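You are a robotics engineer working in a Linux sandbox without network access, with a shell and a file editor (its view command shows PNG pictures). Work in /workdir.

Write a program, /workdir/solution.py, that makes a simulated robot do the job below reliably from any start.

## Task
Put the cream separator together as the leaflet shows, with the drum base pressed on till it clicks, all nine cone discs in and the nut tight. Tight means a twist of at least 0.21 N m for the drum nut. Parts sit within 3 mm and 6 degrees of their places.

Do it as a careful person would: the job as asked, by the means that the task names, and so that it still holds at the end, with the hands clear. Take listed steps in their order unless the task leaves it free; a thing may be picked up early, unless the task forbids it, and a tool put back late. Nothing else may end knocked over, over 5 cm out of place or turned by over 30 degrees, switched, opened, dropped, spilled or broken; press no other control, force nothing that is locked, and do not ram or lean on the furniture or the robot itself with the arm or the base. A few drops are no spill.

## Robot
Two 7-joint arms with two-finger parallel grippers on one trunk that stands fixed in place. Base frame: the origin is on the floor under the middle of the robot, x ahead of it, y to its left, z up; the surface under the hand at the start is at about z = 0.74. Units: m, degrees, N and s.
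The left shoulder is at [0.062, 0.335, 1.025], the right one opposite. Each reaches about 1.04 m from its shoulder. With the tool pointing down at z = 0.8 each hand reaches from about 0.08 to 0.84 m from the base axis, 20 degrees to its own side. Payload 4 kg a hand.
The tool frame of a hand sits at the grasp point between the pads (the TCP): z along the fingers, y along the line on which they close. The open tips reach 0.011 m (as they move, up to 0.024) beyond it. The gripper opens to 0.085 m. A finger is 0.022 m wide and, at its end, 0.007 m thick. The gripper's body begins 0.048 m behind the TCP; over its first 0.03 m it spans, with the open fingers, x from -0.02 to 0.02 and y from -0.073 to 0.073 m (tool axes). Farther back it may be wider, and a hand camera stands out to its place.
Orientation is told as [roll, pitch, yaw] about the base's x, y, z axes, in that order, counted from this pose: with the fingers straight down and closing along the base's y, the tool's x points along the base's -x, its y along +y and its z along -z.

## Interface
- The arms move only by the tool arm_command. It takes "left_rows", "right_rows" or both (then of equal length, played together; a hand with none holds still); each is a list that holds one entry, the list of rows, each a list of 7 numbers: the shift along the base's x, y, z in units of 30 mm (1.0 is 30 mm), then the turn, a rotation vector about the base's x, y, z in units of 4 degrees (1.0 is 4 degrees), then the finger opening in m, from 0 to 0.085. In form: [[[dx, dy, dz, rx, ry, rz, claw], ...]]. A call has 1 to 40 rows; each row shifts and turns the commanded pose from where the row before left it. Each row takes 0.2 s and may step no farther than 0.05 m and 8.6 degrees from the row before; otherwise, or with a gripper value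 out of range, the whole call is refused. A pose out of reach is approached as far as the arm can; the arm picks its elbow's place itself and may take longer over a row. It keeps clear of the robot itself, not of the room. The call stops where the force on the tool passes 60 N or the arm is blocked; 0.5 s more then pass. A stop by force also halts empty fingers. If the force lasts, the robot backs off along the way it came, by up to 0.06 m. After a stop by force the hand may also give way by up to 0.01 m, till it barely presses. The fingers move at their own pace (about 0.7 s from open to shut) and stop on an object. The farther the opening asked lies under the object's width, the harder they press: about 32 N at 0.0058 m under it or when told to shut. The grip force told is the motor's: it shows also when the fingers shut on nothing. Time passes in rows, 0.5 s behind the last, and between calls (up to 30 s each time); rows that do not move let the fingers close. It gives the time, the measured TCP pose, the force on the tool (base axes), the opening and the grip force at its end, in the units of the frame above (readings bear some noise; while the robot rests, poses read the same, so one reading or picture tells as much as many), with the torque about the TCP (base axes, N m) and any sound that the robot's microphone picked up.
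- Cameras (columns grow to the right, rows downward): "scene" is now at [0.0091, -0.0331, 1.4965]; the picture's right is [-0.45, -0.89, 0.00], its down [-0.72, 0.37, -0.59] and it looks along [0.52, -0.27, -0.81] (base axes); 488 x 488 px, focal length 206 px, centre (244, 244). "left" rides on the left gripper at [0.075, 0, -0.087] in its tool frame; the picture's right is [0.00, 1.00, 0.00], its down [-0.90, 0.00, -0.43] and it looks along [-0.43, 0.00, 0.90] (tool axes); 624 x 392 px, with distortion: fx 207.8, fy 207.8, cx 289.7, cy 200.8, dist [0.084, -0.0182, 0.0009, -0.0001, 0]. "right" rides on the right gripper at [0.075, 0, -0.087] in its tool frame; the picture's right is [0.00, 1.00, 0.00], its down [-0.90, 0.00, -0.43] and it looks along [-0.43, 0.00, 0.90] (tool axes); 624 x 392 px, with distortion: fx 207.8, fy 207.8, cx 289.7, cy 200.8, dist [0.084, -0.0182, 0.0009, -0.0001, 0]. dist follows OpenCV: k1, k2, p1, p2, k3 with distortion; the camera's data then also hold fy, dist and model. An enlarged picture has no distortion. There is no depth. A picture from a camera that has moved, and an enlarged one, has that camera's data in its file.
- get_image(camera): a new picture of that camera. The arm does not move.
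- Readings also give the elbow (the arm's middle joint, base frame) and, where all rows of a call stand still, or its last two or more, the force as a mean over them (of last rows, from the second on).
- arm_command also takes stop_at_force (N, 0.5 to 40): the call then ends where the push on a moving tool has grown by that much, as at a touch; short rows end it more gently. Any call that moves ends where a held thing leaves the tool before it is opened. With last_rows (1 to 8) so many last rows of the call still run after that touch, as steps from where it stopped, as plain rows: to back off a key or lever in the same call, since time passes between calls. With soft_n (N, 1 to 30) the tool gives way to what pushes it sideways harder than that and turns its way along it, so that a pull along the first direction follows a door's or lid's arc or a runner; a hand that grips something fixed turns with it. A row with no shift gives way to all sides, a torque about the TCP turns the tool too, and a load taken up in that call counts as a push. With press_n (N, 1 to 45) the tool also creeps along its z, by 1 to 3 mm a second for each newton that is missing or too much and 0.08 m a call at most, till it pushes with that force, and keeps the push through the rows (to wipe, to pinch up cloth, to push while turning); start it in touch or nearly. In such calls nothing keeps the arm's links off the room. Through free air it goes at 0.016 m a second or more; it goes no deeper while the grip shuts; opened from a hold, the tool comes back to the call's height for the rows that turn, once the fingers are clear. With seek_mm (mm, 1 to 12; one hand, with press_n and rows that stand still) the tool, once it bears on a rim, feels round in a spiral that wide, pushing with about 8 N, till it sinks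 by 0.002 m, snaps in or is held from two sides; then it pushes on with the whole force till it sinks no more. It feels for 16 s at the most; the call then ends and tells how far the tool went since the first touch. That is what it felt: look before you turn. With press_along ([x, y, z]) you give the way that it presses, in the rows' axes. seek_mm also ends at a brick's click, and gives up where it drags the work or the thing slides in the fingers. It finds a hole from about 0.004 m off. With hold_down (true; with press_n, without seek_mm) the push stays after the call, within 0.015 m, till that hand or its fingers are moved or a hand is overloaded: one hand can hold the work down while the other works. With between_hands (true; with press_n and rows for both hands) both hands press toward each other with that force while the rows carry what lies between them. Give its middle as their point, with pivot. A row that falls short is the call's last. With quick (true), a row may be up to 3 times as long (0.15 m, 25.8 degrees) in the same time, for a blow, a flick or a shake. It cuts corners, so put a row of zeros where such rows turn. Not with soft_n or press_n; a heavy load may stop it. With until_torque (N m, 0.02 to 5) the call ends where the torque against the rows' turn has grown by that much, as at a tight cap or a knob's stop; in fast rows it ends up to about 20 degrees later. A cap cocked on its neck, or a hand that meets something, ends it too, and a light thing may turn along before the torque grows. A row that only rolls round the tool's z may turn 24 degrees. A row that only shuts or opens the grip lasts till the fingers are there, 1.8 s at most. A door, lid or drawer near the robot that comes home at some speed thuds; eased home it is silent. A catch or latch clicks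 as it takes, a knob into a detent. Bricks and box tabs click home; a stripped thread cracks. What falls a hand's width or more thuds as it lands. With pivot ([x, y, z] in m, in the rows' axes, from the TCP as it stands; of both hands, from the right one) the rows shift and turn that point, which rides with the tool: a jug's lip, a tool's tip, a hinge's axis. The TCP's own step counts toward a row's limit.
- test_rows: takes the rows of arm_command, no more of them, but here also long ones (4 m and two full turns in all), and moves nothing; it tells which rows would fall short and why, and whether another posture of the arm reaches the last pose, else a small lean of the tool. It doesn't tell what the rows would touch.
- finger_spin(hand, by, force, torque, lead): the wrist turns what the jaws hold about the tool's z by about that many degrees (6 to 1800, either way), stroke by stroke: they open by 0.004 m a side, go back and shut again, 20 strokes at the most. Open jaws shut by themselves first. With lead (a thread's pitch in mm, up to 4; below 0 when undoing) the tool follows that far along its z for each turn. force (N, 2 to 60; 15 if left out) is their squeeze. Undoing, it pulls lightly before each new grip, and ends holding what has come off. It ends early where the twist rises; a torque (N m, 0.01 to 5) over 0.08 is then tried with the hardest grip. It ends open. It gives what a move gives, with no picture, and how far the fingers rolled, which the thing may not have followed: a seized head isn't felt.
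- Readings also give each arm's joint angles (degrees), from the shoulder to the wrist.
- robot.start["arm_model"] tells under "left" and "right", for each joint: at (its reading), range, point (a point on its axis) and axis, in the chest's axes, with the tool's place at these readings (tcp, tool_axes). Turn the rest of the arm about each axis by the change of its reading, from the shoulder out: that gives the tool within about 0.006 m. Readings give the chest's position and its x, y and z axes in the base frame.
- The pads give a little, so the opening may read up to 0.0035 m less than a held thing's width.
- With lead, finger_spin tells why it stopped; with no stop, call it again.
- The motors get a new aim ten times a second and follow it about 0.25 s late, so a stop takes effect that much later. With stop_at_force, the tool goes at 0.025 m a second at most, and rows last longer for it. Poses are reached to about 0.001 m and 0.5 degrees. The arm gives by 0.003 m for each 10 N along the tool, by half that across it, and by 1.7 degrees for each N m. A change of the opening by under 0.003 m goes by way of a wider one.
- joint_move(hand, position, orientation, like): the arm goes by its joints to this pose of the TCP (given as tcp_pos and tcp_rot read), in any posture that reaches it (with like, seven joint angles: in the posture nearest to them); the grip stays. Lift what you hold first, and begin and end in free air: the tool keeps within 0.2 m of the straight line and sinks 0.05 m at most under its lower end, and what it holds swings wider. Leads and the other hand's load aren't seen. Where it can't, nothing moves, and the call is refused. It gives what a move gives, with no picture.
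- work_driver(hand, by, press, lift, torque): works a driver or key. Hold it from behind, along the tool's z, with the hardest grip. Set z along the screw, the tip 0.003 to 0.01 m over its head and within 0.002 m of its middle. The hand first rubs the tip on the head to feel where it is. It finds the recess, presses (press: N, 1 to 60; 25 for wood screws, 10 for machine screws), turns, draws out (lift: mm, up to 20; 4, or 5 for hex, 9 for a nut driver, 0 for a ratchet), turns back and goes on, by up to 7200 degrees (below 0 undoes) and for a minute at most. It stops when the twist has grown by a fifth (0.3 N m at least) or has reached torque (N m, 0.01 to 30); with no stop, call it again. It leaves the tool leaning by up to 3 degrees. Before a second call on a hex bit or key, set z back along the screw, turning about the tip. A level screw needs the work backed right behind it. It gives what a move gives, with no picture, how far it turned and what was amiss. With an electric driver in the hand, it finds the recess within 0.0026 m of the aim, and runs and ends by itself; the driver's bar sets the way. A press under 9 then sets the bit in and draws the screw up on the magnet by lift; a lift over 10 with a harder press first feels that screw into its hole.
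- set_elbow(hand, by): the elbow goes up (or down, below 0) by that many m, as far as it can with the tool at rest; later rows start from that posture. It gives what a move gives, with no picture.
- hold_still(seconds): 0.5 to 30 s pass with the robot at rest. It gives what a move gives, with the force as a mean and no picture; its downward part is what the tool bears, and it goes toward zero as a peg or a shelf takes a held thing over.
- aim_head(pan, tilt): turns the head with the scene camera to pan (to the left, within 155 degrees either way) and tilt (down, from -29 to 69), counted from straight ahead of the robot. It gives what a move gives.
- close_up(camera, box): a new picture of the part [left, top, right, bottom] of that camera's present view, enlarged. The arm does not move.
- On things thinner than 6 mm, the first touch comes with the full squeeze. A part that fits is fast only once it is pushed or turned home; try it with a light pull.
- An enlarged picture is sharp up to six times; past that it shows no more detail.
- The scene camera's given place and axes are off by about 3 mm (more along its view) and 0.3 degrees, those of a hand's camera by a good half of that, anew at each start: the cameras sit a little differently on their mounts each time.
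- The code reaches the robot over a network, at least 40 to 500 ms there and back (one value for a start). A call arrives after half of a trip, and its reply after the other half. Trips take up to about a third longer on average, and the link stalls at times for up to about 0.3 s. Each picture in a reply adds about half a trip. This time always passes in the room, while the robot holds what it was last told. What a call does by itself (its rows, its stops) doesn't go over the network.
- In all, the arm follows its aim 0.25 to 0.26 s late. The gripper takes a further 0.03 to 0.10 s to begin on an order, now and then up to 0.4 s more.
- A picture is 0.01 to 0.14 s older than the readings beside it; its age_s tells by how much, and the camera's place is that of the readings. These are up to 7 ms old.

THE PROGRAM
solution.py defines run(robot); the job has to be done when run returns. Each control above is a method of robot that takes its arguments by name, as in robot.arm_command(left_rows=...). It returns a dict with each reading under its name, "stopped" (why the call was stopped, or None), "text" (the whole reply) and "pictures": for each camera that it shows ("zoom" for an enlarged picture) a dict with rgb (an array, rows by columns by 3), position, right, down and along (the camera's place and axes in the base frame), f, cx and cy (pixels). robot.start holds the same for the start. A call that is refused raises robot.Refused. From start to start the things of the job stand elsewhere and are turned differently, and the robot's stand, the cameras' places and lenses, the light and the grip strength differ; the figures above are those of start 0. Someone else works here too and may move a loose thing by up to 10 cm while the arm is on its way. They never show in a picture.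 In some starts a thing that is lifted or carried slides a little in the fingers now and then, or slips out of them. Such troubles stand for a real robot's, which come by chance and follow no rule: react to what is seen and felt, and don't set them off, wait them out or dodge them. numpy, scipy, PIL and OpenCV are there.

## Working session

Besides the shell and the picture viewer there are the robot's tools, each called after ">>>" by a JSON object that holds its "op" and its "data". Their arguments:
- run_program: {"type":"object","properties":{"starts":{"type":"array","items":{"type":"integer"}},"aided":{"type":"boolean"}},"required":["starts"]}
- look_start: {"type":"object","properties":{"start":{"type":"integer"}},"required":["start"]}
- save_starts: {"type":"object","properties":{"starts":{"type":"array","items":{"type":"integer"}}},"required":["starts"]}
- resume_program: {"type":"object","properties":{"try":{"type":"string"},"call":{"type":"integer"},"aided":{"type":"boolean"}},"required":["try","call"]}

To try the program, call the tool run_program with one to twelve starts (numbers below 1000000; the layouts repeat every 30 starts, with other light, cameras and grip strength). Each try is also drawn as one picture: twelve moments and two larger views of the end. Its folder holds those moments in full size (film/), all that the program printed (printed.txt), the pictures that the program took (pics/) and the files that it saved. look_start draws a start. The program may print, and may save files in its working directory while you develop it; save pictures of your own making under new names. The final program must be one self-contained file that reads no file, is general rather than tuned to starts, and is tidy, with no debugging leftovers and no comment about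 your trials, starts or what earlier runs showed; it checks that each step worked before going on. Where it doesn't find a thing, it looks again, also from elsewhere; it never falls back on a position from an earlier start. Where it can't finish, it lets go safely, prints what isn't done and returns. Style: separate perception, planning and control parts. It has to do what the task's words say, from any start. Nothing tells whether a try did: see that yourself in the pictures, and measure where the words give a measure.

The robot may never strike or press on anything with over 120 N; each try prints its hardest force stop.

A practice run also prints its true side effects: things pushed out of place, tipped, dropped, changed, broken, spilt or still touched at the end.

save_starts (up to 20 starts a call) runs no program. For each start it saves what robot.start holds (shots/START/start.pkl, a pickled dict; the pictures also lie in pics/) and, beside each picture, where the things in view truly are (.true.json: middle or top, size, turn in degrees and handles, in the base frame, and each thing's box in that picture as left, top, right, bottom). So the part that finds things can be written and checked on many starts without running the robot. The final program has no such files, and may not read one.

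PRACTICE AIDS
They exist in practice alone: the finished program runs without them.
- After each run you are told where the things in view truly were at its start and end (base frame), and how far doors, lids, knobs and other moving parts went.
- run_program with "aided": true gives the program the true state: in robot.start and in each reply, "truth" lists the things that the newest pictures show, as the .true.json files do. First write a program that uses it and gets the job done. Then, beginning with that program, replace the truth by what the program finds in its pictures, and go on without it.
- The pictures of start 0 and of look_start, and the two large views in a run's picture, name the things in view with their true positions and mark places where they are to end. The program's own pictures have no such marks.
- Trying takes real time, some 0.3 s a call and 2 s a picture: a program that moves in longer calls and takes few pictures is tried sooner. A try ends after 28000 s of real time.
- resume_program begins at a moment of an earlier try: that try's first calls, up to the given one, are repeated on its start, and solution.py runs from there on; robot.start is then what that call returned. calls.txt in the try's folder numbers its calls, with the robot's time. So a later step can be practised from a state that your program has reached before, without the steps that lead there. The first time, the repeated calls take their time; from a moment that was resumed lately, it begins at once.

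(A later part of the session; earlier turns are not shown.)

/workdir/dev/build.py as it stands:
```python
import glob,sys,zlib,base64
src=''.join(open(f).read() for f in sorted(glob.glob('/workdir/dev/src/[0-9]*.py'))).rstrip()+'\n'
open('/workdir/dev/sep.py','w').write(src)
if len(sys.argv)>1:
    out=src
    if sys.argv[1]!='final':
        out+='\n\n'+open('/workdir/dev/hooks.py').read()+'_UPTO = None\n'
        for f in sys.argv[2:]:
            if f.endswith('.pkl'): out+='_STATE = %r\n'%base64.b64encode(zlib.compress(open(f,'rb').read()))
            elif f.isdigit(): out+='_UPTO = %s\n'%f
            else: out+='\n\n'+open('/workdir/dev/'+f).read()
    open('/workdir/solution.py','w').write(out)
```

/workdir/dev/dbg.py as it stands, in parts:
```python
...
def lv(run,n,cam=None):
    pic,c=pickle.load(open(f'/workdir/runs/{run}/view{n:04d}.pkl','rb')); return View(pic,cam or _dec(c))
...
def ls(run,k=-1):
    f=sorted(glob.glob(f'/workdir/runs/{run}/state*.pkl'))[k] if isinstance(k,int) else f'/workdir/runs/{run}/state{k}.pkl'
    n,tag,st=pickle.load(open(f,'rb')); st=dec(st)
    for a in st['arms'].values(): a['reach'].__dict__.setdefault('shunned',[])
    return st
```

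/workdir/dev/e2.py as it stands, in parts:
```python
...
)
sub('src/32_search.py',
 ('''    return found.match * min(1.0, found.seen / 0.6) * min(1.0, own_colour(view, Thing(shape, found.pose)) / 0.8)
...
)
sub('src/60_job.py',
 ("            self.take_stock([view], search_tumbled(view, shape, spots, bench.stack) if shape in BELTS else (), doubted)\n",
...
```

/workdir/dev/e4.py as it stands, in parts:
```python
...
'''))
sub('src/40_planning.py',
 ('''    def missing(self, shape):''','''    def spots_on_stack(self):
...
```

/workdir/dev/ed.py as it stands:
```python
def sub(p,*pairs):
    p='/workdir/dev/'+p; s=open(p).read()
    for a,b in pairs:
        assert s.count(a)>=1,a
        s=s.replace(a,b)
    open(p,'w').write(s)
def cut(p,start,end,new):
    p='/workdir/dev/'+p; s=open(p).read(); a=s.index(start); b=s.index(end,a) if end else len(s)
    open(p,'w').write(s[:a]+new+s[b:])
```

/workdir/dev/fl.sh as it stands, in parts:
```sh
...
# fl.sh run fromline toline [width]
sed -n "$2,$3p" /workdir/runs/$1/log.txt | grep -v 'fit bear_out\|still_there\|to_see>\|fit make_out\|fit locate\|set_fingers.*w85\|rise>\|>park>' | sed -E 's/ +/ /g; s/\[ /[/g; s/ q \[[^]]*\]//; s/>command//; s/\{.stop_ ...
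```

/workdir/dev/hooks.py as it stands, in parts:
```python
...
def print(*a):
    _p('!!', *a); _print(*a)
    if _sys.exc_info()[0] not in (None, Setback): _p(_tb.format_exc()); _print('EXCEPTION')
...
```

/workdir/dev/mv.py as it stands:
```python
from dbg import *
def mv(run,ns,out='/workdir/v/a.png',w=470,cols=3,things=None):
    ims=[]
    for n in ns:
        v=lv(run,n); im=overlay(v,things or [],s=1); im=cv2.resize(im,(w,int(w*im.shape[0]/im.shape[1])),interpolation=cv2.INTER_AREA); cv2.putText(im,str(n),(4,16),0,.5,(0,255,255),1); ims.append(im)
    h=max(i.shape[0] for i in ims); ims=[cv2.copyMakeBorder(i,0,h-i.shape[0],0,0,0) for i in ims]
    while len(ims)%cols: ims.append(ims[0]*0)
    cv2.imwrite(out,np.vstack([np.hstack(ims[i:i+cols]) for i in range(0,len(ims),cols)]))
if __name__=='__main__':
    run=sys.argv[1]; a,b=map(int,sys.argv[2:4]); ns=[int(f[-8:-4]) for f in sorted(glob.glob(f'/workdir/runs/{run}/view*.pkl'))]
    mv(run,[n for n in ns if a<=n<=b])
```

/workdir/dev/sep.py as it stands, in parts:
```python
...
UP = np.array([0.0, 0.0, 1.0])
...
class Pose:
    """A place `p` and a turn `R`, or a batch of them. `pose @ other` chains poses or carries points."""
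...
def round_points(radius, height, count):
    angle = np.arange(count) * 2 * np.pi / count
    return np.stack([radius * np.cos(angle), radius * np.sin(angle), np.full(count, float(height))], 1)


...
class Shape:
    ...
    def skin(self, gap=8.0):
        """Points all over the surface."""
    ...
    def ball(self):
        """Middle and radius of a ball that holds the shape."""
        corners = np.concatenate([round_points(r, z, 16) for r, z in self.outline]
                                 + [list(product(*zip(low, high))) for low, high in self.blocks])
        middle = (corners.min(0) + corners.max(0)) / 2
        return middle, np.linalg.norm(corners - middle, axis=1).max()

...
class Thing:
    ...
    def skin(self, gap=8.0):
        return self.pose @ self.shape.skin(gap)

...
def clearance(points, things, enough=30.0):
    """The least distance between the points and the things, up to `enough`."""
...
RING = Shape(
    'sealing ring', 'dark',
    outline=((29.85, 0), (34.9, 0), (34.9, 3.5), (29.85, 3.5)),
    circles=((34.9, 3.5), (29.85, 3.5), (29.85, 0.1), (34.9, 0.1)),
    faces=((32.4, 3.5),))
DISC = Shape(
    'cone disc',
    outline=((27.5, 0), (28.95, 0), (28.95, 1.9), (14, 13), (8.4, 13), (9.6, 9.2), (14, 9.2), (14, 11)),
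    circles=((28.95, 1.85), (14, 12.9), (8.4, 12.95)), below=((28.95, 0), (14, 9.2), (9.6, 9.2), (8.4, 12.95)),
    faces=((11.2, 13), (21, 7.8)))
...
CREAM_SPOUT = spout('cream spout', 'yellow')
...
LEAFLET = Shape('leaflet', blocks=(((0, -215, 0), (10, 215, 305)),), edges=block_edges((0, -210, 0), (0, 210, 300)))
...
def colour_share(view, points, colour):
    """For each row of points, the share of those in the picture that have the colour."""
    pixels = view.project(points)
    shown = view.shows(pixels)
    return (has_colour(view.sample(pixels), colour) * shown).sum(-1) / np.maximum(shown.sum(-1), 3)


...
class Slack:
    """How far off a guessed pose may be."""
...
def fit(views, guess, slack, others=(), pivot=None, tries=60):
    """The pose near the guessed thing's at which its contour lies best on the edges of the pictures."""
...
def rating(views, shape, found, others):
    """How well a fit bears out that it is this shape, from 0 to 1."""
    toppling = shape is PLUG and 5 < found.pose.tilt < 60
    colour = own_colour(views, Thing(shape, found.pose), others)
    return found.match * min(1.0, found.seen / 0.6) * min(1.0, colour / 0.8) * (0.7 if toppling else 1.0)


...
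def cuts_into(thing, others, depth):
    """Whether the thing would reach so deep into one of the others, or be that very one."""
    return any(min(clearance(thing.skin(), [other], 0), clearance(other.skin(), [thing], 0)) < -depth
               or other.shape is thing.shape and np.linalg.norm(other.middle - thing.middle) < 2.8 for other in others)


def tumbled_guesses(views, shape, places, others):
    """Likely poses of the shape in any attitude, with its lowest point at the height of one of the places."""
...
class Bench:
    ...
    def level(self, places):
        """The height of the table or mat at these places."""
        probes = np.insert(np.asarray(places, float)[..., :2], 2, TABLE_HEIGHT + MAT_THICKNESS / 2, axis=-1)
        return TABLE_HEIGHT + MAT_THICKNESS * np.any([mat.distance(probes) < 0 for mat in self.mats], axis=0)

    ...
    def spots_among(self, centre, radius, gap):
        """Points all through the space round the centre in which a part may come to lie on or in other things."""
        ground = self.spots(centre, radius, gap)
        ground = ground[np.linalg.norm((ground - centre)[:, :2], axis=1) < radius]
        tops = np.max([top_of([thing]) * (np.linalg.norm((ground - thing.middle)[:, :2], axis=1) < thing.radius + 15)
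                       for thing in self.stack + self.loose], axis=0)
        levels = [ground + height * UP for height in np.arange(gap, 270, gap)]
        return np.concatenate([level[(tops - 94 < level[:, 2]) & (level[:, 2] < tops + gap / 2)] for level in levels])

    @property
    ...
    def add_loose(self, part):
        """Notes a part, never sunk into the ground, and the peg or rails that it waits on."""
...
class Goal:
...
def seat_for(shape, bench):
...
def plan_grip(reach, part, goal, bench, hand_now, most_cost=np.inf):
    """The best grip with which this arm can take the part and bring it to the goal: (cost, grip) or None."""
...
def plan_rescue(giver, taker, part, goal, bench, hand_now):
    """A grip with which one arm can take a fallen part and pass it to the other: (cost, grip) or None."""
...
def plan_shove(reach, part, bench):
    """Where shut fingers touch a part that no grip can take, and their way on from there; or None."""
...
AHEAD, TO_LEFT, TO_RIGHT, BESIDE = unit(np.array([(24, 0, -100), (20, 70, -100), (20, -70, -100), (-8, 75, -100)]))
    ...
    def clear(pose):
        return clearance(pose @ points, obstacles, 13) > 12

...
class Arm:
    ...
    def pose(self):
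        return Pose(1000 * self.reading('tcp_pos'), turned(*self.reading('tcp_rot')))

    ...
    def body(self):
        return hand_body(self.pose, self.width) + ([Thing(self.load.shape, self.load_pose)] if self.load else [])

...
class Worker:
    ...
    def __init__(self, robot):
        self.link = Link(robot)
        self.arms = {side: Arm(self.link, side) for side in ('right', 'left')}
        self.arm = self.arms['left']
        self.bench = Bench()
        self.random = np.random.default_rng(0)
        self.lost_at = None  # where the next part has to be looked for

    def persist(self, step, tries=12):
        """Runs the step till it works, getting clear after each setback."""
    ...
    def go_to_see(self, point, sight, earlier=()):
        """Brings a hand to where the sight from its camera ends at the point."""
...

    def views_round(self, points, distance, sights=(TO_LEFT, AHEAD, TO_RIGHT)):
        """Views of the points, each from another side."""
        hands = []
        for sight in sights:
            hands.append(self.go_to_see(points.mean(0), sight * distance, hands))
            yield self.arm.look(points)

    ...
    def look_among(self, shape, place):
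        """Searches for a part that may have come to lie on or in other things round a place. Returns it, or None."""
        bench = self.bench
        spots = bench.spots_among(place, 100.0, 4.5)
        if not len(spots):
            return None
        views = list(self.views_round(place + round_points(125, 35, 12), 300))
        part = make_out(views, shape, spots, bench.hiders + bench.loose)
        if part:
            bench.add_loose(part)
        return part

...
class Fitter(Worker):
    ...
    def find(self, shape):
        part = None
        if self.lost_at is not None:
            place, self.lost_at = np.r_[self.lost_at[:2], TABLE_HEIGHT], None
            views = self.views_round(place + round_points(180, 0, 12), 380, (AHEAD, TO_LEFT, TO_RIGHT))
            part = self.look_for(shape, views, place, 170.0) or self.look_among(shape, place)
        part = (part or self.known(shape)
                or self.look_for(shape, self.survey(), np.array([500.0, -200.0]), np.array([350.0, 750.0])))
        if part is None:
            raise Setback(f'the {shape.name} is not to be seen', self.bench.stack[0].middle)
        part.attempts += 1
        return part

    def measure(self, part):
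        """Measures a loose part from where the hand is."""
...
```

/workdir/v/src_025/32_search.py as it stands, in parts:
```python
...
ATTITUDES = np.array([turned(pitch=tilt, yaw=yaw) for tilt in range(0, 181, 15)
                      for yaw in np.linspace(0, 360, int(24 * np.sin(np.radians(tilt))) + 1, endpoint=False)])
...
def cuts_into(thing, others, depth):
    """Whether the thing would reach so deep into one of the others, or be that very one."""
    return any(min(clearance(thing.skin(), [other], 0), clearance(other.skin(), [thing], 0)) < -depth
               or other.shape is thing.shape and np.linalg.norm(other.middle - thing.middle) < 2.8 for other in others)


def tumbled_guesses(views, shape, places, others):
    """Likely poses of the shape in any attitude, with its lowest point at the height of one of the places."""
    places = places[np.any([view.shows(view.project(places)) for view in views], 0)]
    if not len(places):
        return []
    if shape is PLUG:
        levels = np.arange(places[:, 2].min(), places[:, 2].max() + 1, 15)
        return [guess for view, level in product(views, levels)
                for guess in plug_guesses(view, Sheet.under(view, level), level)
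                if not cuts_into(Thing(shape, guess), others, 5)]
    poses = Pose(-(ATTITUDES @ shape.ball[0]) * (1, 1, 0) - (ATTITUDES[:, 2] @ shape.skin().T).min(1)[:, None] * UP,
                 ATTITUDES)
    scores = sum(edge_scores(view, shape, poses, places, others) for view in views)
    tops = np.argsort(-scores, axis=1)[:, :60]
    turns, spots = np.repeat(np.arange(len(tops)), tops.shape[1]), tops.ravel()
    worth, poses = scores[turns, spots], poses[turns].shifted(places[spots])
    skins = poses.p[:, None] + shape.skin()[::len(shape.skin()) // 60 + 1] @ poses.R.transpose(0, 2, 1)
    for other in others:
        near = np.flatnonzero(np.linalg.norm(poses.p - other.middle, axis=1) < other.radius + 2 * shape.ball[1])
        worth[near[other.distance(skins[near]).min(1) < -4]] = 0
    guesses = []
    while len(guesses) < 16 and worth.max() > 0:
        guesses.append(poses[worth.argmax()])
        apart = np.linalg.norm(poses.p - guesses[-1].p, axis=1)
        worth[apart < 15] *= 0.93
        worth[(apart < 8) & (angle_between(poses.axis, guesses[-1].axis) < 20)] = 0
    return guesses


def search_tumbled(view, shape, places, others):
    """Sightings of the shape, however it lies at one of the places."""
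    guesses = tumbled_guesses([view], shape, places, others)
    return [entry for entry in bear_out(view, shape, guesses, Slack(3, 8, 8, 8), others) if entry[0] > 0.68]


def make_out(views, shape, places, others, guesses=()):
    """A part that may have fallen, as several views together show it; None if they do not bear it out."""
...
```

```bash
cd /workdir/dev; python3 - <<'E'
from ed import *
sub('src/32_search.py',
("""    poses = Pose(-(ATTITUDES @ shape.ball[0]) * (1, 1, 0) - (ATTITUDES[:, 2] @ shape.skin().T).min(1)[:, None] * UP,
                 ATTITUDES)
""","""    body = replace(shape, blocks=()).skin()  # a snout may point any way
    poses = Pose(-(ATTITUDES @ body.mean(0)) * (1, 1, 0) - (ATTITUDES[:, 2] @ body.T).min(1)[:, None] * UP, ATTITUDES)
"""),
("""    skins = poses.p[:, None] + shape.skin()[::len(shape.skin()) // 60 + 1] @ poses.R.transpose(0, 2, 1)
""","""    faces, skins = (poses.p[:, None] + points @ poses.R.transpose(0, 2, 1)
                    for points in (shape.face_points, body[::len(body) // 60 + 1]))
    worth *= np.max([colour_share(view, faces, shape.colour) for view in views], 0) > 0.25
"""))
E
python3 build.py; cat > t26.py <<'E'
from mv import *
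R='027_start131'; st=ls(R,'0326'); b=st['bench']; b.loose=[t for t in b.loose if t.shape is not CREAM_SPOUT]
place=np.array([540.,-470,740])
for n in (330,336,338):
    v=lv(R,n); t=time.time()
    spots=b.spots(place,170.,3.); S=search_tumbled(v,CREAM_SPOUT,spots,b.hiders+b.loose); print(n,f'{time.time()-t:.0f}s',[(round(a,2),ps(x.pose)) for a,x in sorted(S,key=lambda s:-s[0])[:2]])
t=time.time(); p=make_out([lv(R,n) for n in (332,334)],CREAM_SPOUT,b.spots(np.array([525.,-460,800]),20.,2.),b.hiders+b.loose); print(p and ps(p.pose),time.time()-t)
t=time.time(); p=make_out([lv(R,n) for n in (340,342,345)],CREAM_SPOUT,b.spots_among(place,100.,4.5),b.hiders+b.loose); print(p and ps(p.pose),time.time()-t)
E
python3 t26.py; for r in 025_start62 025_start64 025_start67 025_start73; do echo $r; awk '/^!! DROP|not to be seen/{print last, $0} /^[0-9]+ /{last=$1}' /workdir/runs/$r/log.txt | cut -c1-70 | grep -B1 -m3 'not to be seen'; done
```

```text
330 6s [(np.float64(0.91), '(532.3,-464.8,786.8) tilt 52.2 hd -166.4'), (np.float64(0.9), '(532.4,-464.7,786.9) tilt 52.2 hd -169.7')]
336 6s [(np.float64(0.9), '(532.0,-465.1,787.1) tilt 52.1 hd 108.0')]
338 5s [(np.float64(0.93), '(531.9,-465.1,787.5) tilt 51.4 hd -94.2'), (np.float64(0.92), '(531.9,-465.0,787.5) tilt 51.5 hd -91.5')]
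(532.4,-464.8,786.5) tilt 51.4 hd -93.2 8.614323377609253
(532.2,-464.6,787.0) tilt 51.7 hd -95.3 14.354790210723877
025_start62
53 !! DROP drum base row 16 of 24 (327.4,-251.8,871.0 t0.0 h-80.4)
95 !! Setback: the drum base is not to be seen.
141 !! Setback: the drum base is not to be seen.
025_start64
469 !! DROP plug row 28 of 41 (492.6,-249.5,1023.5 t44.8 h1.5)
514 !! Setback: the plug is not to be seen.
557 !! Setback: the plug is not to be seen.
615 !! Setback: the plug is not to be seen.
025_start67
53 !! DROP sealing ring row 29 of 33 (491.2,-188.5,919.0 t0.0 h-0.7)
107 !! Setback: the sealing ring is not to be seen.
165 !! Setback: the sealing ring is not to be seen.
237 !! Setback: the sealing ring is not to be seen.
025_start73
276 !! DROP cone disc row 26 of 31 (483.6,-25.5,918.9 t0.0 h-8.9)
335 !! Setback: the cone disc is not to be seen.
388 !! Setback: the cone disc is not to be seen.
459 !! Setback: the cone disc is not to be seen.
```

```bash
cd /workdir/dev; python3 - <<'E'
from mv import *
ims=[]
for R,a,k in (('025_start62',54,6),('025_start67',54,9),('025_start73',277,9),('025_start64',470,9)):
    ns=[int(f[-8:-4]) for f in sorted(glob.glob(f'/workdir/runs/{R}/view*.pkl'))]; ns=[n for n in ns if n>=a][:k]
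    if k==9: ns=[ns[i] for i in (1,2,3,5,6,7)]
    mv(R,ns,out='/workdir/v/b.png',w=310,cols=6); ims.append(cv2.imread('/workdir/v/b.png'))
cv2.imwrite('/workdir/v/a.png',np.vstack(ims))
E
```

```text
(no output)
```

View /workdir/v/a.png

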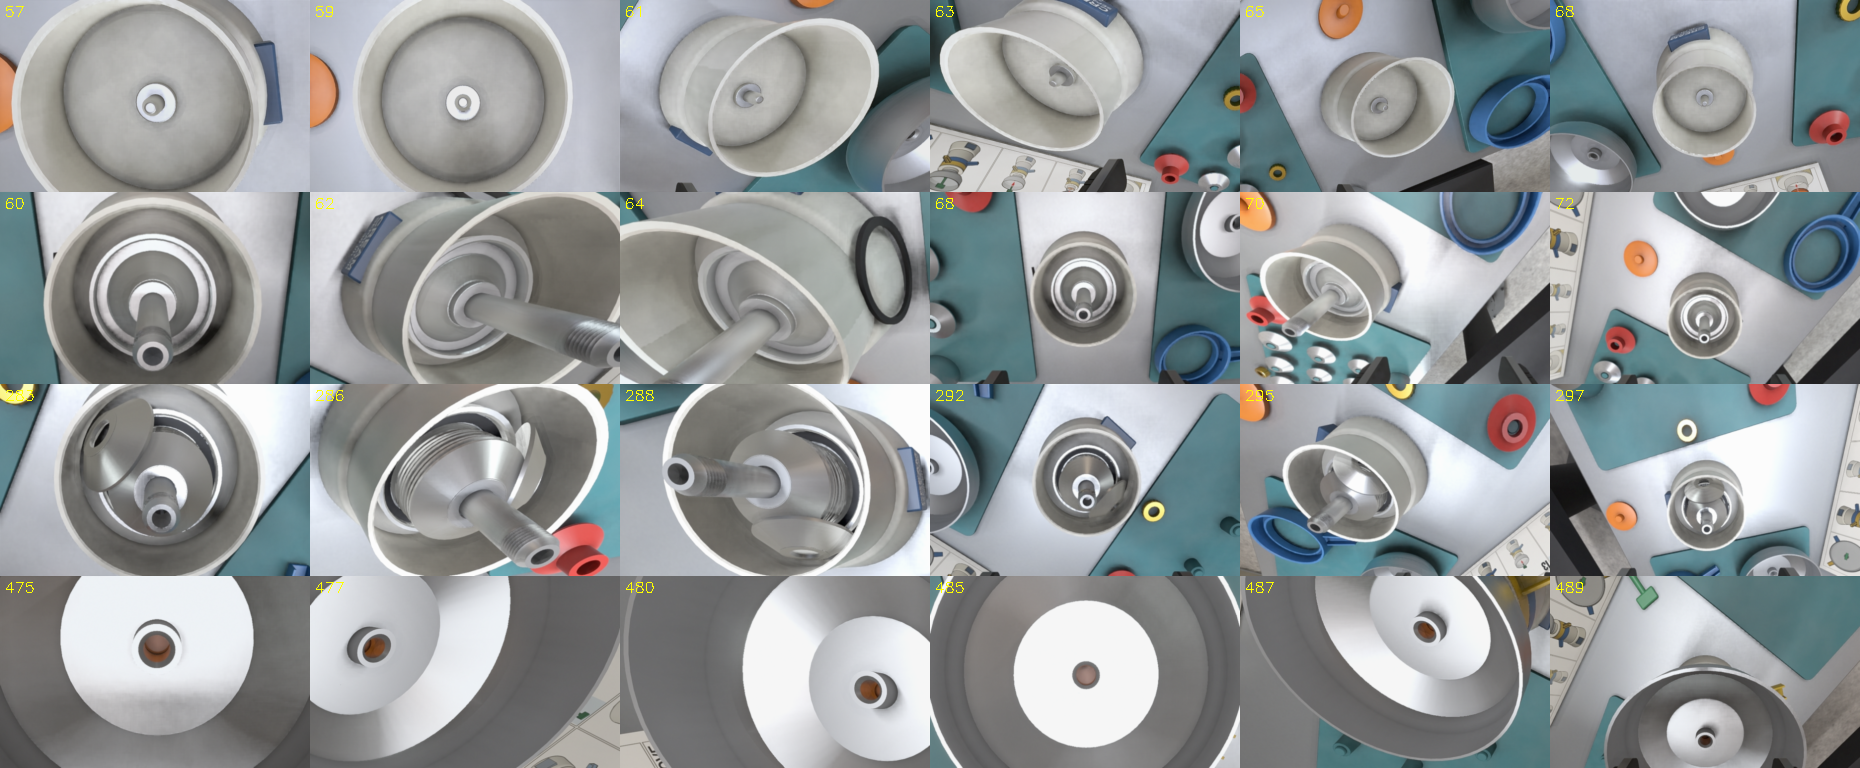

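```bash
cd /workdir/runs/025_start64; sed -n 914,1040p log.txt | grep -v 'raise_elbow\|find_label\|still_there\|locate_on' | sed 's/ q \[[^]]*\]//; s/>command//; s/ F \[[^]]*\]//' | awk '/make_out/{ if ($(NF-1) < "m0.50") next} {print}' | cut -c1-150 | head -50; cd /workdir/dev;  python3 - <<'E'
from mv import *
R='025_start64'; ns=[int(f[-8:-4]) for f in sorted(glob.glob(f'/workdir/runs/{R}/view*.pkl'))]; ns=[n for n in ns if 489<=n<=514]; print(ns)
mv(R,ns[:12],w=460,cols=4)
E
```

```text
!! Setback: the plug left the fingers.
471 1272s et_clear>set_fingers  r [ 547.8 -290.8 1087.5] [   1    0 -173] w29.6  
== checkpoint 471 plug
472 1274s on_stack>set_fingers  r [ 547.8 -290.8 1087.5] [   1    0 -173] w85.0  
474 1276s avel>travel>go_round  r [ 529.1 -234.4 1110.8] [  0   0 180] w85.0  
476 1282s avel>travel>go_round  r [ 468.4 -330.4 1075.9] [  0   0 -60] w85.0  
478 1292s avel>travel>go_round  r [ 476.5 -129.2 1074.6] [ 0 14 75] w85.0  
479 1294s avel>travel>go_round  r [ 477.4 -117.9 1061.2] [ 0 15 60] w85.0  
481 1305s avel>travel>go_round  r [ 451.  -308.9 1147.4] [  0   0 -86] w85.0  
482 1308s avel>travel>go_round  r [ 447.7 -331.4 1148.8] [  0   0 -60] w85.0  
484 1315s avel>travel>go_round  r [ 499.9 -218.1 1179.4] [  0  15 165] w85.0  
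486 1319s avel>travel>go_round  r [ 428.3 -300.1 1152.6] [  0 -15 120] w85.0  
488 1324s avel>travel>go_round  r [ 559.6 -243.3 1020.6] [  0   0 120] w85.0  
490 1332s avel>travel>go_round  r [ 360.4 -136.2  959.5] [   0    0 -120] w85.0  
492 1338s avel>travel>go_round  r [622.8 -23.7 956.5] [  0 -15 -30] w85.0  
495 1348s avel>travel>go_round  r [ 419.  -339.4  930.5] [  0   0 -60] w85.0  
497 1357s avel>travel>go_round  r [ 525.4 -170.4 1024.3] [  0  24 134] w85.0  
498 1361s avel>travel>go_round  r [ 550.  -125.3  949.3] [ 0 30 90] w85.0  
500 1370s avel>travel>go_round  r [ 525.9 -401.5  930.2] [  0   0 180] w85.0  
   fit make_out [496, 499, 501] plug (612.5,-301.1,758.6 t5.9 h-11.8) step [ -4.9   5.3   0.6   5.3   2.7 -11.9] m0.54 s0.61
   fit make_out [496, 499, 501] plug (612.7,-300.7,758.7 t6.0 h-12.1) step [ 0.3  0.4  0.   0.1 -0.2 -0.3] m0.54 s0.61
   fit make_out [496, 499, 501] plug (603.2,-300.3,768.5 t6.7 h-10.9) step [  3.9   3.6  -4.5  -5.7   3.5 -10.7] m0.50 s0.72
502 1387s park>travel>go_round  r [ 371.1 -661.9 1149.8] [   0    0 -130] w85.0  
503 1391s avel>travel>go_round  l [ 451.9  259.5 1160.2] [  0   0 131] w85.3  
505 1395s park>travel>go_round  l [ 370.3  660.7 1150. ] [  0   0 130] w85.3  
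506 1401s avel>travel>go_round  r [ 481.8   -7.2 1159.4] [  0   0 -48] w85.0  
508 1405s avel>travel>go_round  r [ 483.1 -298.5 1159.7] [  0   0 -48] w85.0  
510 1409s avel>travel>go_round  r [ 481.3 -618.6 1159.8] [  0   0 -49] w85.0  
512 1427s avel>travel>go_round  r [ 633.6 -419.2  843.3] [  0   0 -60] w85.0  
514 1432s avel>travel>go_round  r [ 687.7 -452.5  841.8] [  0   0 180] w85.0  
   fit make_out [513, 515] plug (776.3,-350.6,749.0 t92.6 h-33.1) step [-0.7 -1.  -1.3 -0.4  1.2  0.9] m0.91 s0.87
   fit make_out [513, 515] plug (776.3,-350.6,749.0 t92.6 h-33.6) step [-0.  0. -0. -0.  0.  0.] m0.91 s0.87
   fit make_out [513, 515] plug (776.3,-350.6,749.0 t92.6 h-33.4) step [-3.2 -1.5  3.6 -0.6 -0.4 -1.3] m0.91 s0.87
   fit make_out [513, 515] plug (776.3,-350.6,749.0 t92.6 h-33.5) step [-0. -0.  0. -0.  0. -0.] m0.91 s0.87
   fit make_out [513, 515] plug (776.3,-350.6,749.0 t92.6 h-33.2) step [ 1.7 -4.   3.6 -0.6 -0.4 -1. ] m0.91 s0.87
   fit make_out [513, 515] plug (776.3,-350.6,749.0 t92.6 h-33.7) step [ 0. -0.  0. -0.  0. -0.] m0.91 s0.87
!! Setback: the plug is not to be seen.
== checkpoint 515 plug
[489, 491, 494, 496, 499, 501, 504, 507, 509, 511, 513]
```

View /workdir/v/a.png

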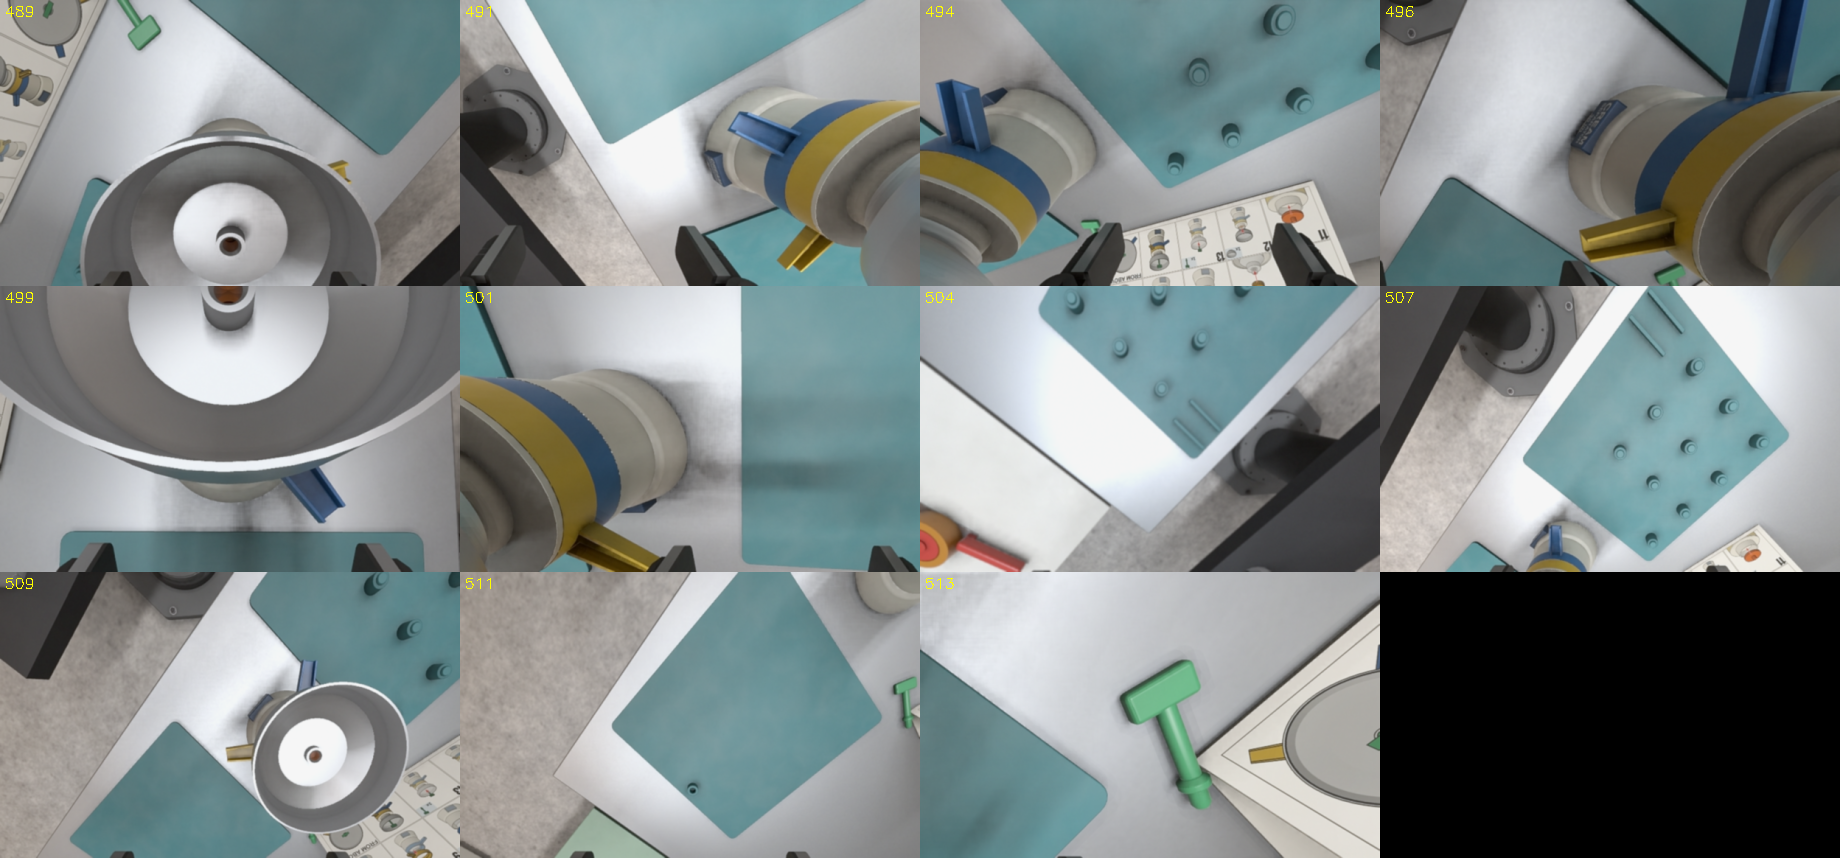

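```bash
cd /workdir/dev; python3 - <<'E'
from ed import *
sub('src/32_search.py',
("""    \"\"\"Whether the thing would reach so deep into one of the others, or be that very one.\"\"\"
    return any(min(clearance(thing.skin(), [other], 0), clearance(other.skin(), [thing], 0)) < -depth
               or other.shape is thing.shape and np.linalg.norm(other.middle - thing.middle) < 2.8 for other in others)
""","""    \"\"\"Whether the thing would reach so deep into one of the other parts, or be that very one.\"\"\"
    return any(min(clearance(thing.skin(), [other], 0), clearance(other.skin(), [thing], 0)) < -depth
               or other.shape is thing.shape and np.linalg.norm(other.middle - thing.middle) < 2.8
               for other in others if other.shape is not LEAFLET)
"""))
E
python3 build.py; for R in 025_start67 025_start73; do cd /workdir/runs/$R; a=$(grep -n -m1 'is not to be seen' log.txt | cut -d: -f1); head -$a log.txt | tail -n 290 | grep 'make_out\|checkpoint\|!!' | awk '/make_out/{ if ($(NF-1) < "m0.55") next} {print}' | cut -c1-160 | tail -22; done
```

```text
!! DROP sealing ring row 29 of 33 (491.2,-188.5,919.0 t0.0 h-0.7)
!! Setback: the sealing ring left the fingers.
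== checkpoint 56 sealing ring
   fit make_out [58, 60, 62, 64, 66, 68, 70] sealing ring (503.2,-225.1,805.8 t178.1 h-180.0) step [-0.4 -4.1 -4.2 -0.4 -1.9 -0. ] m0.59 s0.44
   fit make_out [58, 60, 62, 64, 66, 68, 70] sealing ring (503.2,-225.0,805.8 t177.9 h-180.0) step [-0.   0.  -0.1 -0.2 -0.2 -0. ] m0.59 s0.43
   fit make_out [58, 60, 62, 64, 66, 68, 70] sealing ring (503.7,-223.7,802.3 t2.5 h0.0) step [ 3.5 -2.7 -4.2 -1.4 -2.  -0. ] m0.62 s0.34
   fit make_out [58, 60, 62, 64, 66, 68, 70] sealing ring (503.7,-223.7,802.2 t2.5 h0.0) step [ 0.  -0.  -0.  -0.1 -0.   0. ] m0.62 s0.34
   fit make_out [74, 78] sealing ring (407.5,-134.6,774.3 t84.8 h-91.2) step [ 1.9  6.8 -0.6 -5.2  0.6 11. ] m0.57 s0.77
   fit make_out [74, 78] sealing ring (407.5,-134.6,774.3 t84.8 h-91.2) step [-0. -0. -0. -0.  0.  0.] m0.56 s0.77
   fit make_out [88, 91, 94] sealing ring (504.0,-223.8,802.6 t1.1 h-0.0) step [ 1.4 -2.9 -9.4 -1.1  0.2 -0. ] m0.74 s0.45
   fit make_out [88, 91, 94] sealing ring (504.0,-223.8,802.5 t1.2 h-0.0) step [-0.  -0.  -0.1 -0.1  0.1 -0. ] m0.74 s0.45
   fit make_out [88, 91, 94] sealing ring (504.7,-224.7,812.5 t174.4 h179.7) step [-2.5 -3.8 -3.  -2.  -5.3 -0.3] m0.61 s0.77
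   fit make_out [88, 91, 94] sealing ring (504.7,-224.7,812.6 t174.6 h179.7) step [ 0.  -0.1  0.   0.1  0.2  0. ] m0.60 s0.78
!! Setback: the sealing ring is not to be seen.
== checkpoint 227 cone disc
!! DROP cone disc row 27 of 28 (489.5,-81.5,918.9 t0.0 h6.1)
!! Setback: the cone disc left the fingers.
== checkpoint 235 cone disc
== checkpoint 237 cone disc
!! Setback: the cone disc left the fingers.
== checkpoint 245 cone disc
   fit make_out [249, 251] cone disc (517.7,185.8,748.9 t0.3 h154.0) step [ 0.6  1.7 -0.3  0.6 -0.4  0. ] m0.94 s1.00
   fit make_out [249, 251] cone disc (517.7,185.8,748.9 t0.3 h154.0) step [ 0.  0.  0.  0. -0.  0.] m0.94 s1.00
   fit make_out [249, 251] cone disc (517.7,185.8,748.9 t0.3 h0.0) step [ 0.6 -0.4  0.9 -0.3 -0.1  0. ] m0.94 s1.00
   fit make_out [249, 251] cone disc (517.7,185.8,748.9 t0.3 h0.0) step [ 0.  0.  0. -0. -0.  0.] m0.94 s1.00
   fit make_out [249, 251] cone disc (517.7,185.8,748.9 t0.3 h-154.3) step [-8.9 -3.2 -6.6 -6.8 13.4 -0.1] m0.94 s1.00
   fit make_out [249, 251] cone disc (517.7,185.8,748.9 t0.3 h-154.3) step [-0. -0. -0.  0.  0. -0.] m0.94 s1.00
   fit make_out [249, 251] cone disc (517.7,185.8,748.9 t0.4 h102.7) step [-5.7  7.2 -6.6 14.3  3.2 -0.2] m0.94 s1.00
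   fit make_out [249, 251] cone disc (517.7,185.8,748.9 t0.3 h102.7) step [-0.  0. -0.  0.  0.  0.] m0.94 s1.00
== checkpoint 271 cone disc
!! DROP cone disc row 26 of 31 (483.6,-25.5,918.9 t0.0 h-8.9)
!! Setback: the cone disc left the fingers.
== checkpoint 279 cone disc
== checkpoint 323 cone disc
   fit make_out [334, 336] cone disc (607.5,-198.6,779.0 t103.8 h-92.3) step [-0.5 -0.1  0.5 -0.6  0.1  0.2] m0.56 s0.31
!! Setback: the cone disc is not to be seen.
```

```bash
cd /workdir/dev; cat > t27.py <<'E'
from mv import *
import sep
R='025_start67'; st=ls(R,'0056'); b=st['bench']; print(ps(b.stack[0].pose))
ns=[int(f[-8:-4]) for f in sorted(glob.glob(f'/workdir/runs/{R}/view*.pkl'))]; print([n for n in ns if 56<n<108])
mv(R,[n for n in ns if 60<n<108][:16],w=460,cols=4)
for vs,c,r in (((58,60,62,64,66,68,70),b.stack[0].pose.p,63.),((58,60,62,64,66,68,70),b.stack[0].pose.p,100.),((88,91,94),b.stack[0].pose.p,100.)):
    V=[lv(R,n) for n in vs]; t=time.time(); S=b.spots_among(c,r,3.5 if r<70 else 4.5); G=tumbled_guesses(V,RING,S,b.stack); print([ps(g) for g in G[:5]])
    p=make_out(V,RING,S,b.stack); print(vs,r,p and ps(p.pose),f'{time.time()-t:.0f}s')
E
python3 t27.py
```

```text
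(503.9,-224.5,740.0) tilt 0.0 hd 179.3
[58, 60, 62, 64, 66, 68, 70, 72, 74, 78, 80, 82, 84, 86, 88, 91, 94, 97, 100, 102, 104, 106]
['(500.4,-224.5,817.0) tilt 180.0 hd 180.0', '(503.9,-224.5,813.5) tilt 0.0 hd 0.0', '(503.9,-221.0,810.0) tilt 180.0 hd 180.0', '(507.4,-221.0,806.5) tilt 0.0 hd 0.0', '(503.4,-224.5,825.9) tilt 165.0 hd 180.0']
(58, 60, 62, 64, 66, 68, 70) 63.0 None 61s
['(502.9,-225.5,812.0) tilt 0.0 hd 0.0', '(502.9,-225.5,815.5) tilt 180.0 hd 180.0', '(507.8,-220.8,819.9) tilt 165.0 hd 25.7', '(498.1,-220.6,819.9) tilt 165.0 hd 128.6', '(494.3,-230.2,833.4) tilt 165.0 hd -25.7']
(58, 60, 62, 64, 66, 68, 70) 100.0 None 72s
['(502.9,-221.0,812.0) tilt 0.0 hd 0.0', '(498.3,-141.7,815.4) tilt 90.0 hd 135.0', '(502.9,-221.0,815.5) tilt 180.0 hd 180.0', '(493.8,-141.7,824.4) tilt 90.0 hd 135.0', '(494.2,-142.8,797.4) tilt 90.0 hd -108.4']
(88, 91, 94) 100.0 None 28s
```

View /workdir/v/a.png

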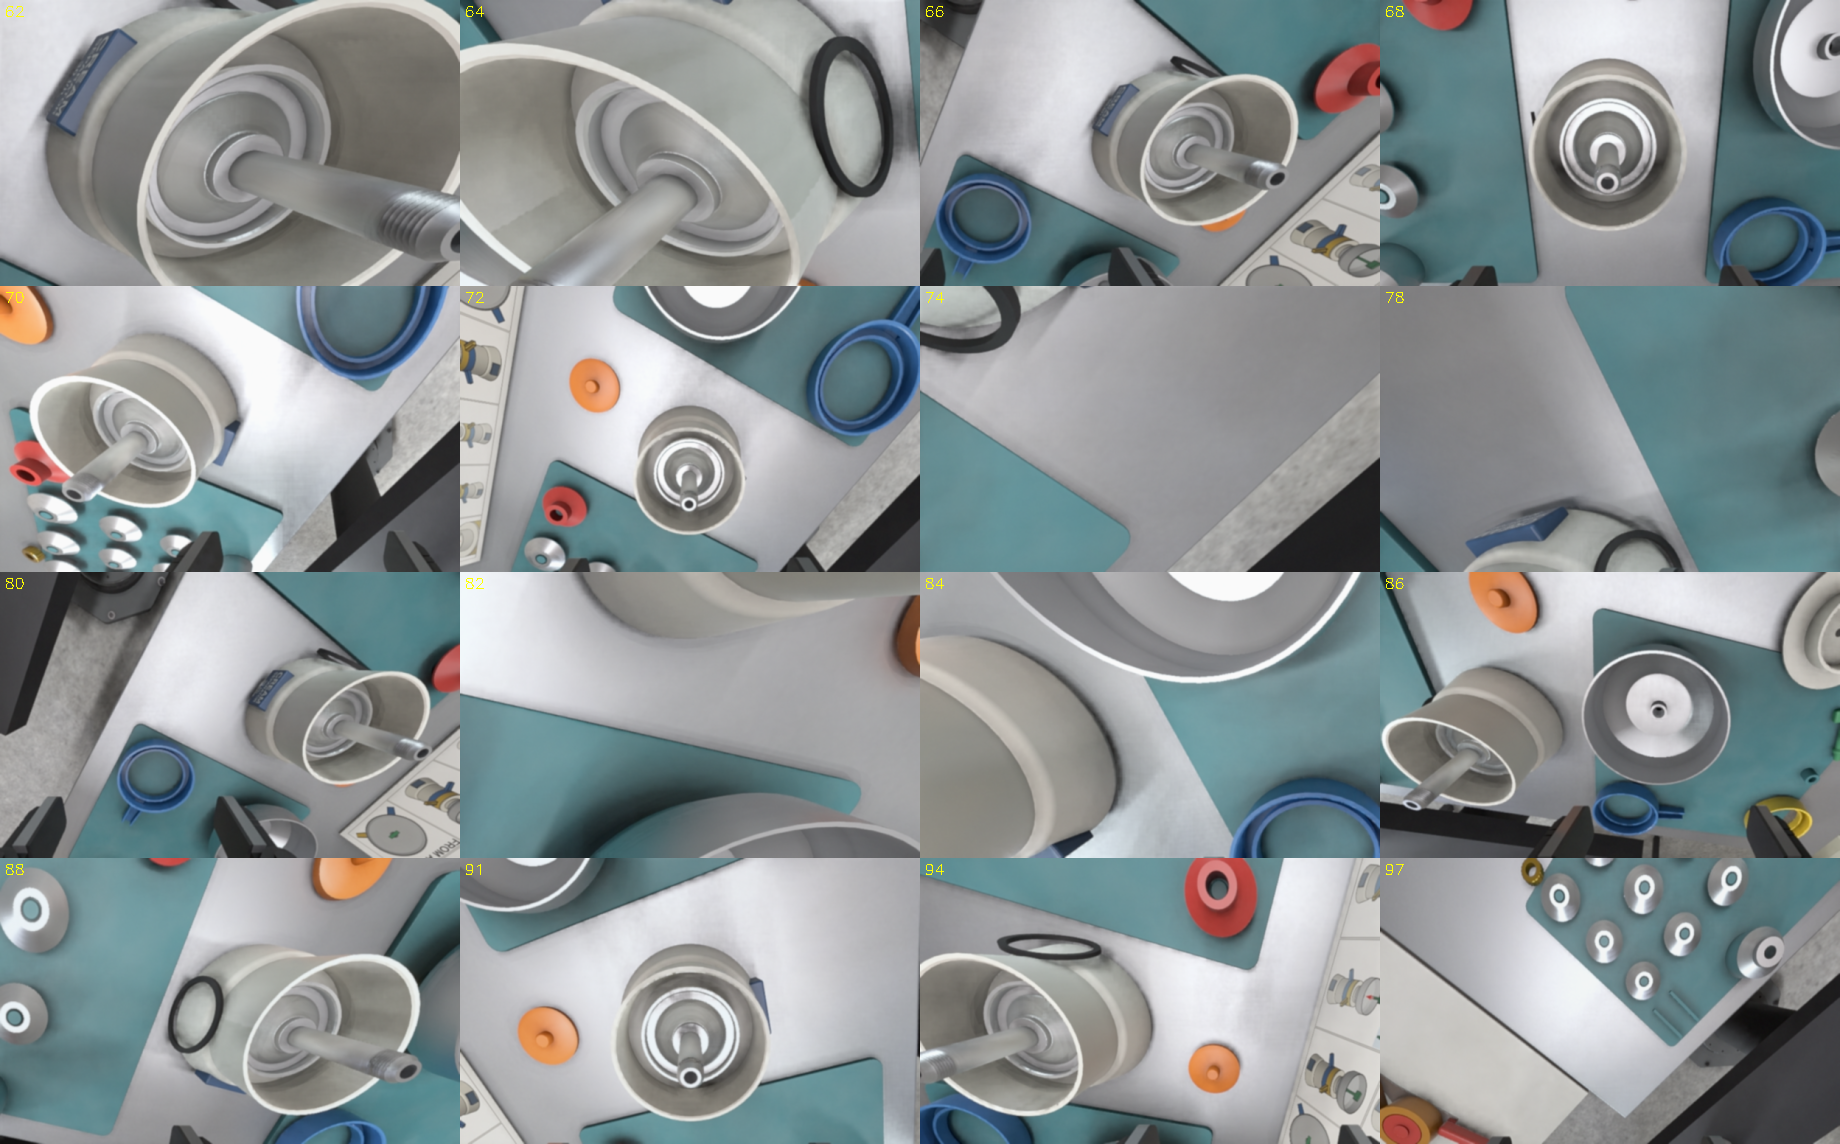

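```bash
cd /workdir/dev; python3 - <<'E'
from ed import *
sub('src/40_planning.py',
("""        return np.concatenate([level[(tops - 94 < level[:, 2]) & (level[:, 2] < tops + gap / 2)] for level in levels])
""","""        return np.concatenate([ground, *(level[np.abs(level[:, 2] - tops + 46) < 48] for level in levels)])
"""),
('''"""Points all through the space round the centre in which a part may come to lie on or in other things."""''',
 '''"""Points all through the space round the centre in which a part may come to lie by, on or in other things."""'''))
sub('src/60_job.py',
("""        self.lost_at = None  # where the next part has to be looked for
""","""        self.lost_at = None  # where the next part has to be looked for
        self.searched_from = []  # the poses of the hand from which that has been done
"""),
("""    def views_round(self, points, distance, sights=(TO_LEFT, AHEAD, TO_RIGHT)):
        \"\"\"Views of the points, each from another side.\"\"\"
        hands = []
        for sight in sights:
            hands.append(self.go_to_see(points.mean(0), sight * distance, hands))
""","""    def views_round(self, points, distance, sights=(TO_LEFT, AHEAD, TO_RIGHT), hands=None):
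        \"\"\"Views of the points, each from another side than the last poses of the hand, which they are added to.\"\"\"
        hands = [] if hands is None else hands
        for sight in sights:
            hands.append(self.go_to_see(points.mean(0), sight * distance, hands[-5:]))
"""),
("""        spots = bench.spots_among(place, 100.0, 4.5)
        if not len(spots):
            return None
        views = list(self.views_round(place + round_points(125, 35, 12), 300))
        part = make_out(views, shape, spots, bench.hiders + bench.loose)
""","""        views = list(self.views_round(place + round_points(125, 35, 12), 300, hands=self.searched_from))
        part = make_out(views, shape, bench.spots_among(place, 100.0, 4.5), bench.hiders + bench.loose)
"""),
("""            views = self.views_round(place + round_points(180, 0, 12), 380, (AHEAD, TO_LEFT, TO_RIGHT))
            part = self.look_for""","""            around = place + round_points(180, 0, 12)
            views = self.views_round(around, 380, (AHEAD, TO_LEFT, TO_RIGHT), self.searched_from)
            part = self.look_for"""),
("""        part.attempts += 1
        return part
""","""        part.attempts += 1
        self.searched_from.clear()
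        return part
"""))
E
python3 build.py; cat > t28.py <<'E'
from mv import *
import sep
R='025_start67'; st=ls(R,'0056'); b=st['bench']
V=[lv(R,n) for n in (88,91,94)]; t=time.time(); S=b.spots_among(b.stack[0].pose.p,100.,4.5)
p=make_out(V,RING,S,b.hiders+b.loose); print(p and ps(p.pose),f'{time.time()-t:.0f}s')
if p:
    b.add_loose(p); goal=seat_for(RING,b); A=st['arms']
    for g,k in (('left','right'),('right','left')):
        print(g,plan_grip(A[g]['reach'],p,goal,b,A[g]['aim']),plan_rescue(A[g]['reach'],A[k]['reach'],p,goal,b,A[g]['aim']),plan_shove(A[g]['reach'],p,b))
E
cat > t29.py <<'E'
from mv import *
import sep
R='025_start73'; st=ls(R,'0279'); b=st['bench']; print(ps(b.stack[0].pose),len(b.stack))
ns=[int(f[-8:-4]) for f in sorted(glob.glob(f'/workdir/runs/{R}/view*.pkl'))]; ns=[n for n in ns if 279<n<=297]; print(ns)
V=[lv(R,n) for n in ns]; t=time.time(); S=b.spots_among(b.stack[0].pose.p,63.,3.5); G=tumbled_guesses(V,DISC,S,b.stack); print(time.time()-t)
for g in G:
    f=fit(V,Thing(DISC,g),Slack(4,6,6,8),b.stack); print(ps(g),'->',ps(f.pose),round(f.match,2),round(f.seen,2),round(rating(V,DISC,f,b.stack),2),cuts_into(Thing(DISC,f.pose),b.stack,3))
mv(R,ns,things=[Thing(DISC,G[0])],w=460,cols=4)
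E
python3 t28.py & python3 t29.py; wait
```

```text
(489.1,-81.8,740.0) tilt 0.0 hd 171.1 10
[281, 283, 286, 288, 290, 292, 295, 297]
33.27754044532776
(495.8,-52.6,839.5) tilt 120.0 hd 94.3 -> (496.5,-47.9,824.8) tilt 121.2 hd 90.3 0.42 0.63 0.42 False
(495.8,-47.1,823.5) tilt 45.0 hd 84.7 -> (496.1,-46.8,821.3) tilt 48.3 hd 83.2 0.34 0.64 0.34 False
(471.9,-66.4,857.7) tilt 165.0 hd 77.1 -> (473.1,-67.7,857.9) tilt 164.5 hd 77.0 0.24 0.82 0.24 False
(494.0,-58.4,849.3) tilt 150.0 hd 60.0 -> (492.8,-56.3,846.3) tilt 151.1 hd 59.3 0.25 0.56 0.23 False
(497.2,-31.7,829.0) tilt 120.0 hd 77.1 -> (496.9,-32.6,827.7) tilt 113.0 hd 78.8 0.32 0.89 0.32 False
(499.9,-58.6,835.0) tilt 15.0 hd 102.9 -> (499.7,-58.6,833.8) tilt 15.0 hd 103.1 0.22 0.72 0.22 False
(500.7,-31.7,846.5) tilt 120.0 hd 77.1 -> (500.2,-29.7,842.2) tilt 121.4 hd 76.6 0.23 0.83 0.23 False
(504.2,-49.2,867.5) tilt 120.0 hd 77.1 -> (500.4,-46.3,870.7) tilt 122.2 hd 76.9 0.23 0.96 0.23 False
(514.3,-100.2,823.5) tilt 45.0 hd -42.4 -> (513.3,-99.8,818.2) tilt 45.7 hd -42.7 0.3 0.78 0.3 False
(505.2,-95.8,838.5) tilt 15.0 hd 0.0 -> (501.9,-93.6,834.9) tilt 19.6 hd -1.1 0.23 0.81 0.23 False
(496.1,-51.0,852.8) tilt 150.0 hd 90.0 -> (493.4,-46.6,852.8) tilt 146.9 hd 91.0 0.22 0.98 0.22 False
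(483.2,-57.5,827.0) tilt 45.0 hd 105.9 -> (485.1,-55.2,826.9) tilt 45.1 hd 107.1 0.24 0.85 0.24 False
(494.8,-49.1,821.0) tilt 30.0 hd 60.0 -> (494.7,-45.5,824.8) tilt 31.7 hd 61.2 0.26 0.72 0.26 False
(465.8,-66.4,863.3) tilt 150.0 hd 150.0 -> (465.0,-66.7,860.4) tilt 150.5 hd 149.8 0.24 0.92 0.24 False
(477.3,-31.2,831.5) tilt 105.0 hd 105.0 -> (475.3,-28.6,827.8) tilt 98.7 hd 104.8 0.33 0.62 0.33 False
(460.9,-83.8,844.5) tilt 45.0 hd 148.2 -> (458.1,-82.0,841.3) tilt 45.7 hd 146.4 0.19 0.94 0.19 False
(493.8,-162.4,772.9) tilt 76.8 hd 91.9 22s
left (np.float64(6.422521626616727), Grip(hand=<sep.Pose object at 0x7fdc01a90d70>, width=70, opening=82, cost=np.float64(3.0), spare=5.2, grounded=False)) None None
right (np.float64(6.007789997906547), Grip(hand=<sep.Pose object at 0x7fdc01a92c30>, width=70, opening=82, cost=np.float64(3.0), spare=5.2, grounded=False)) None None
```

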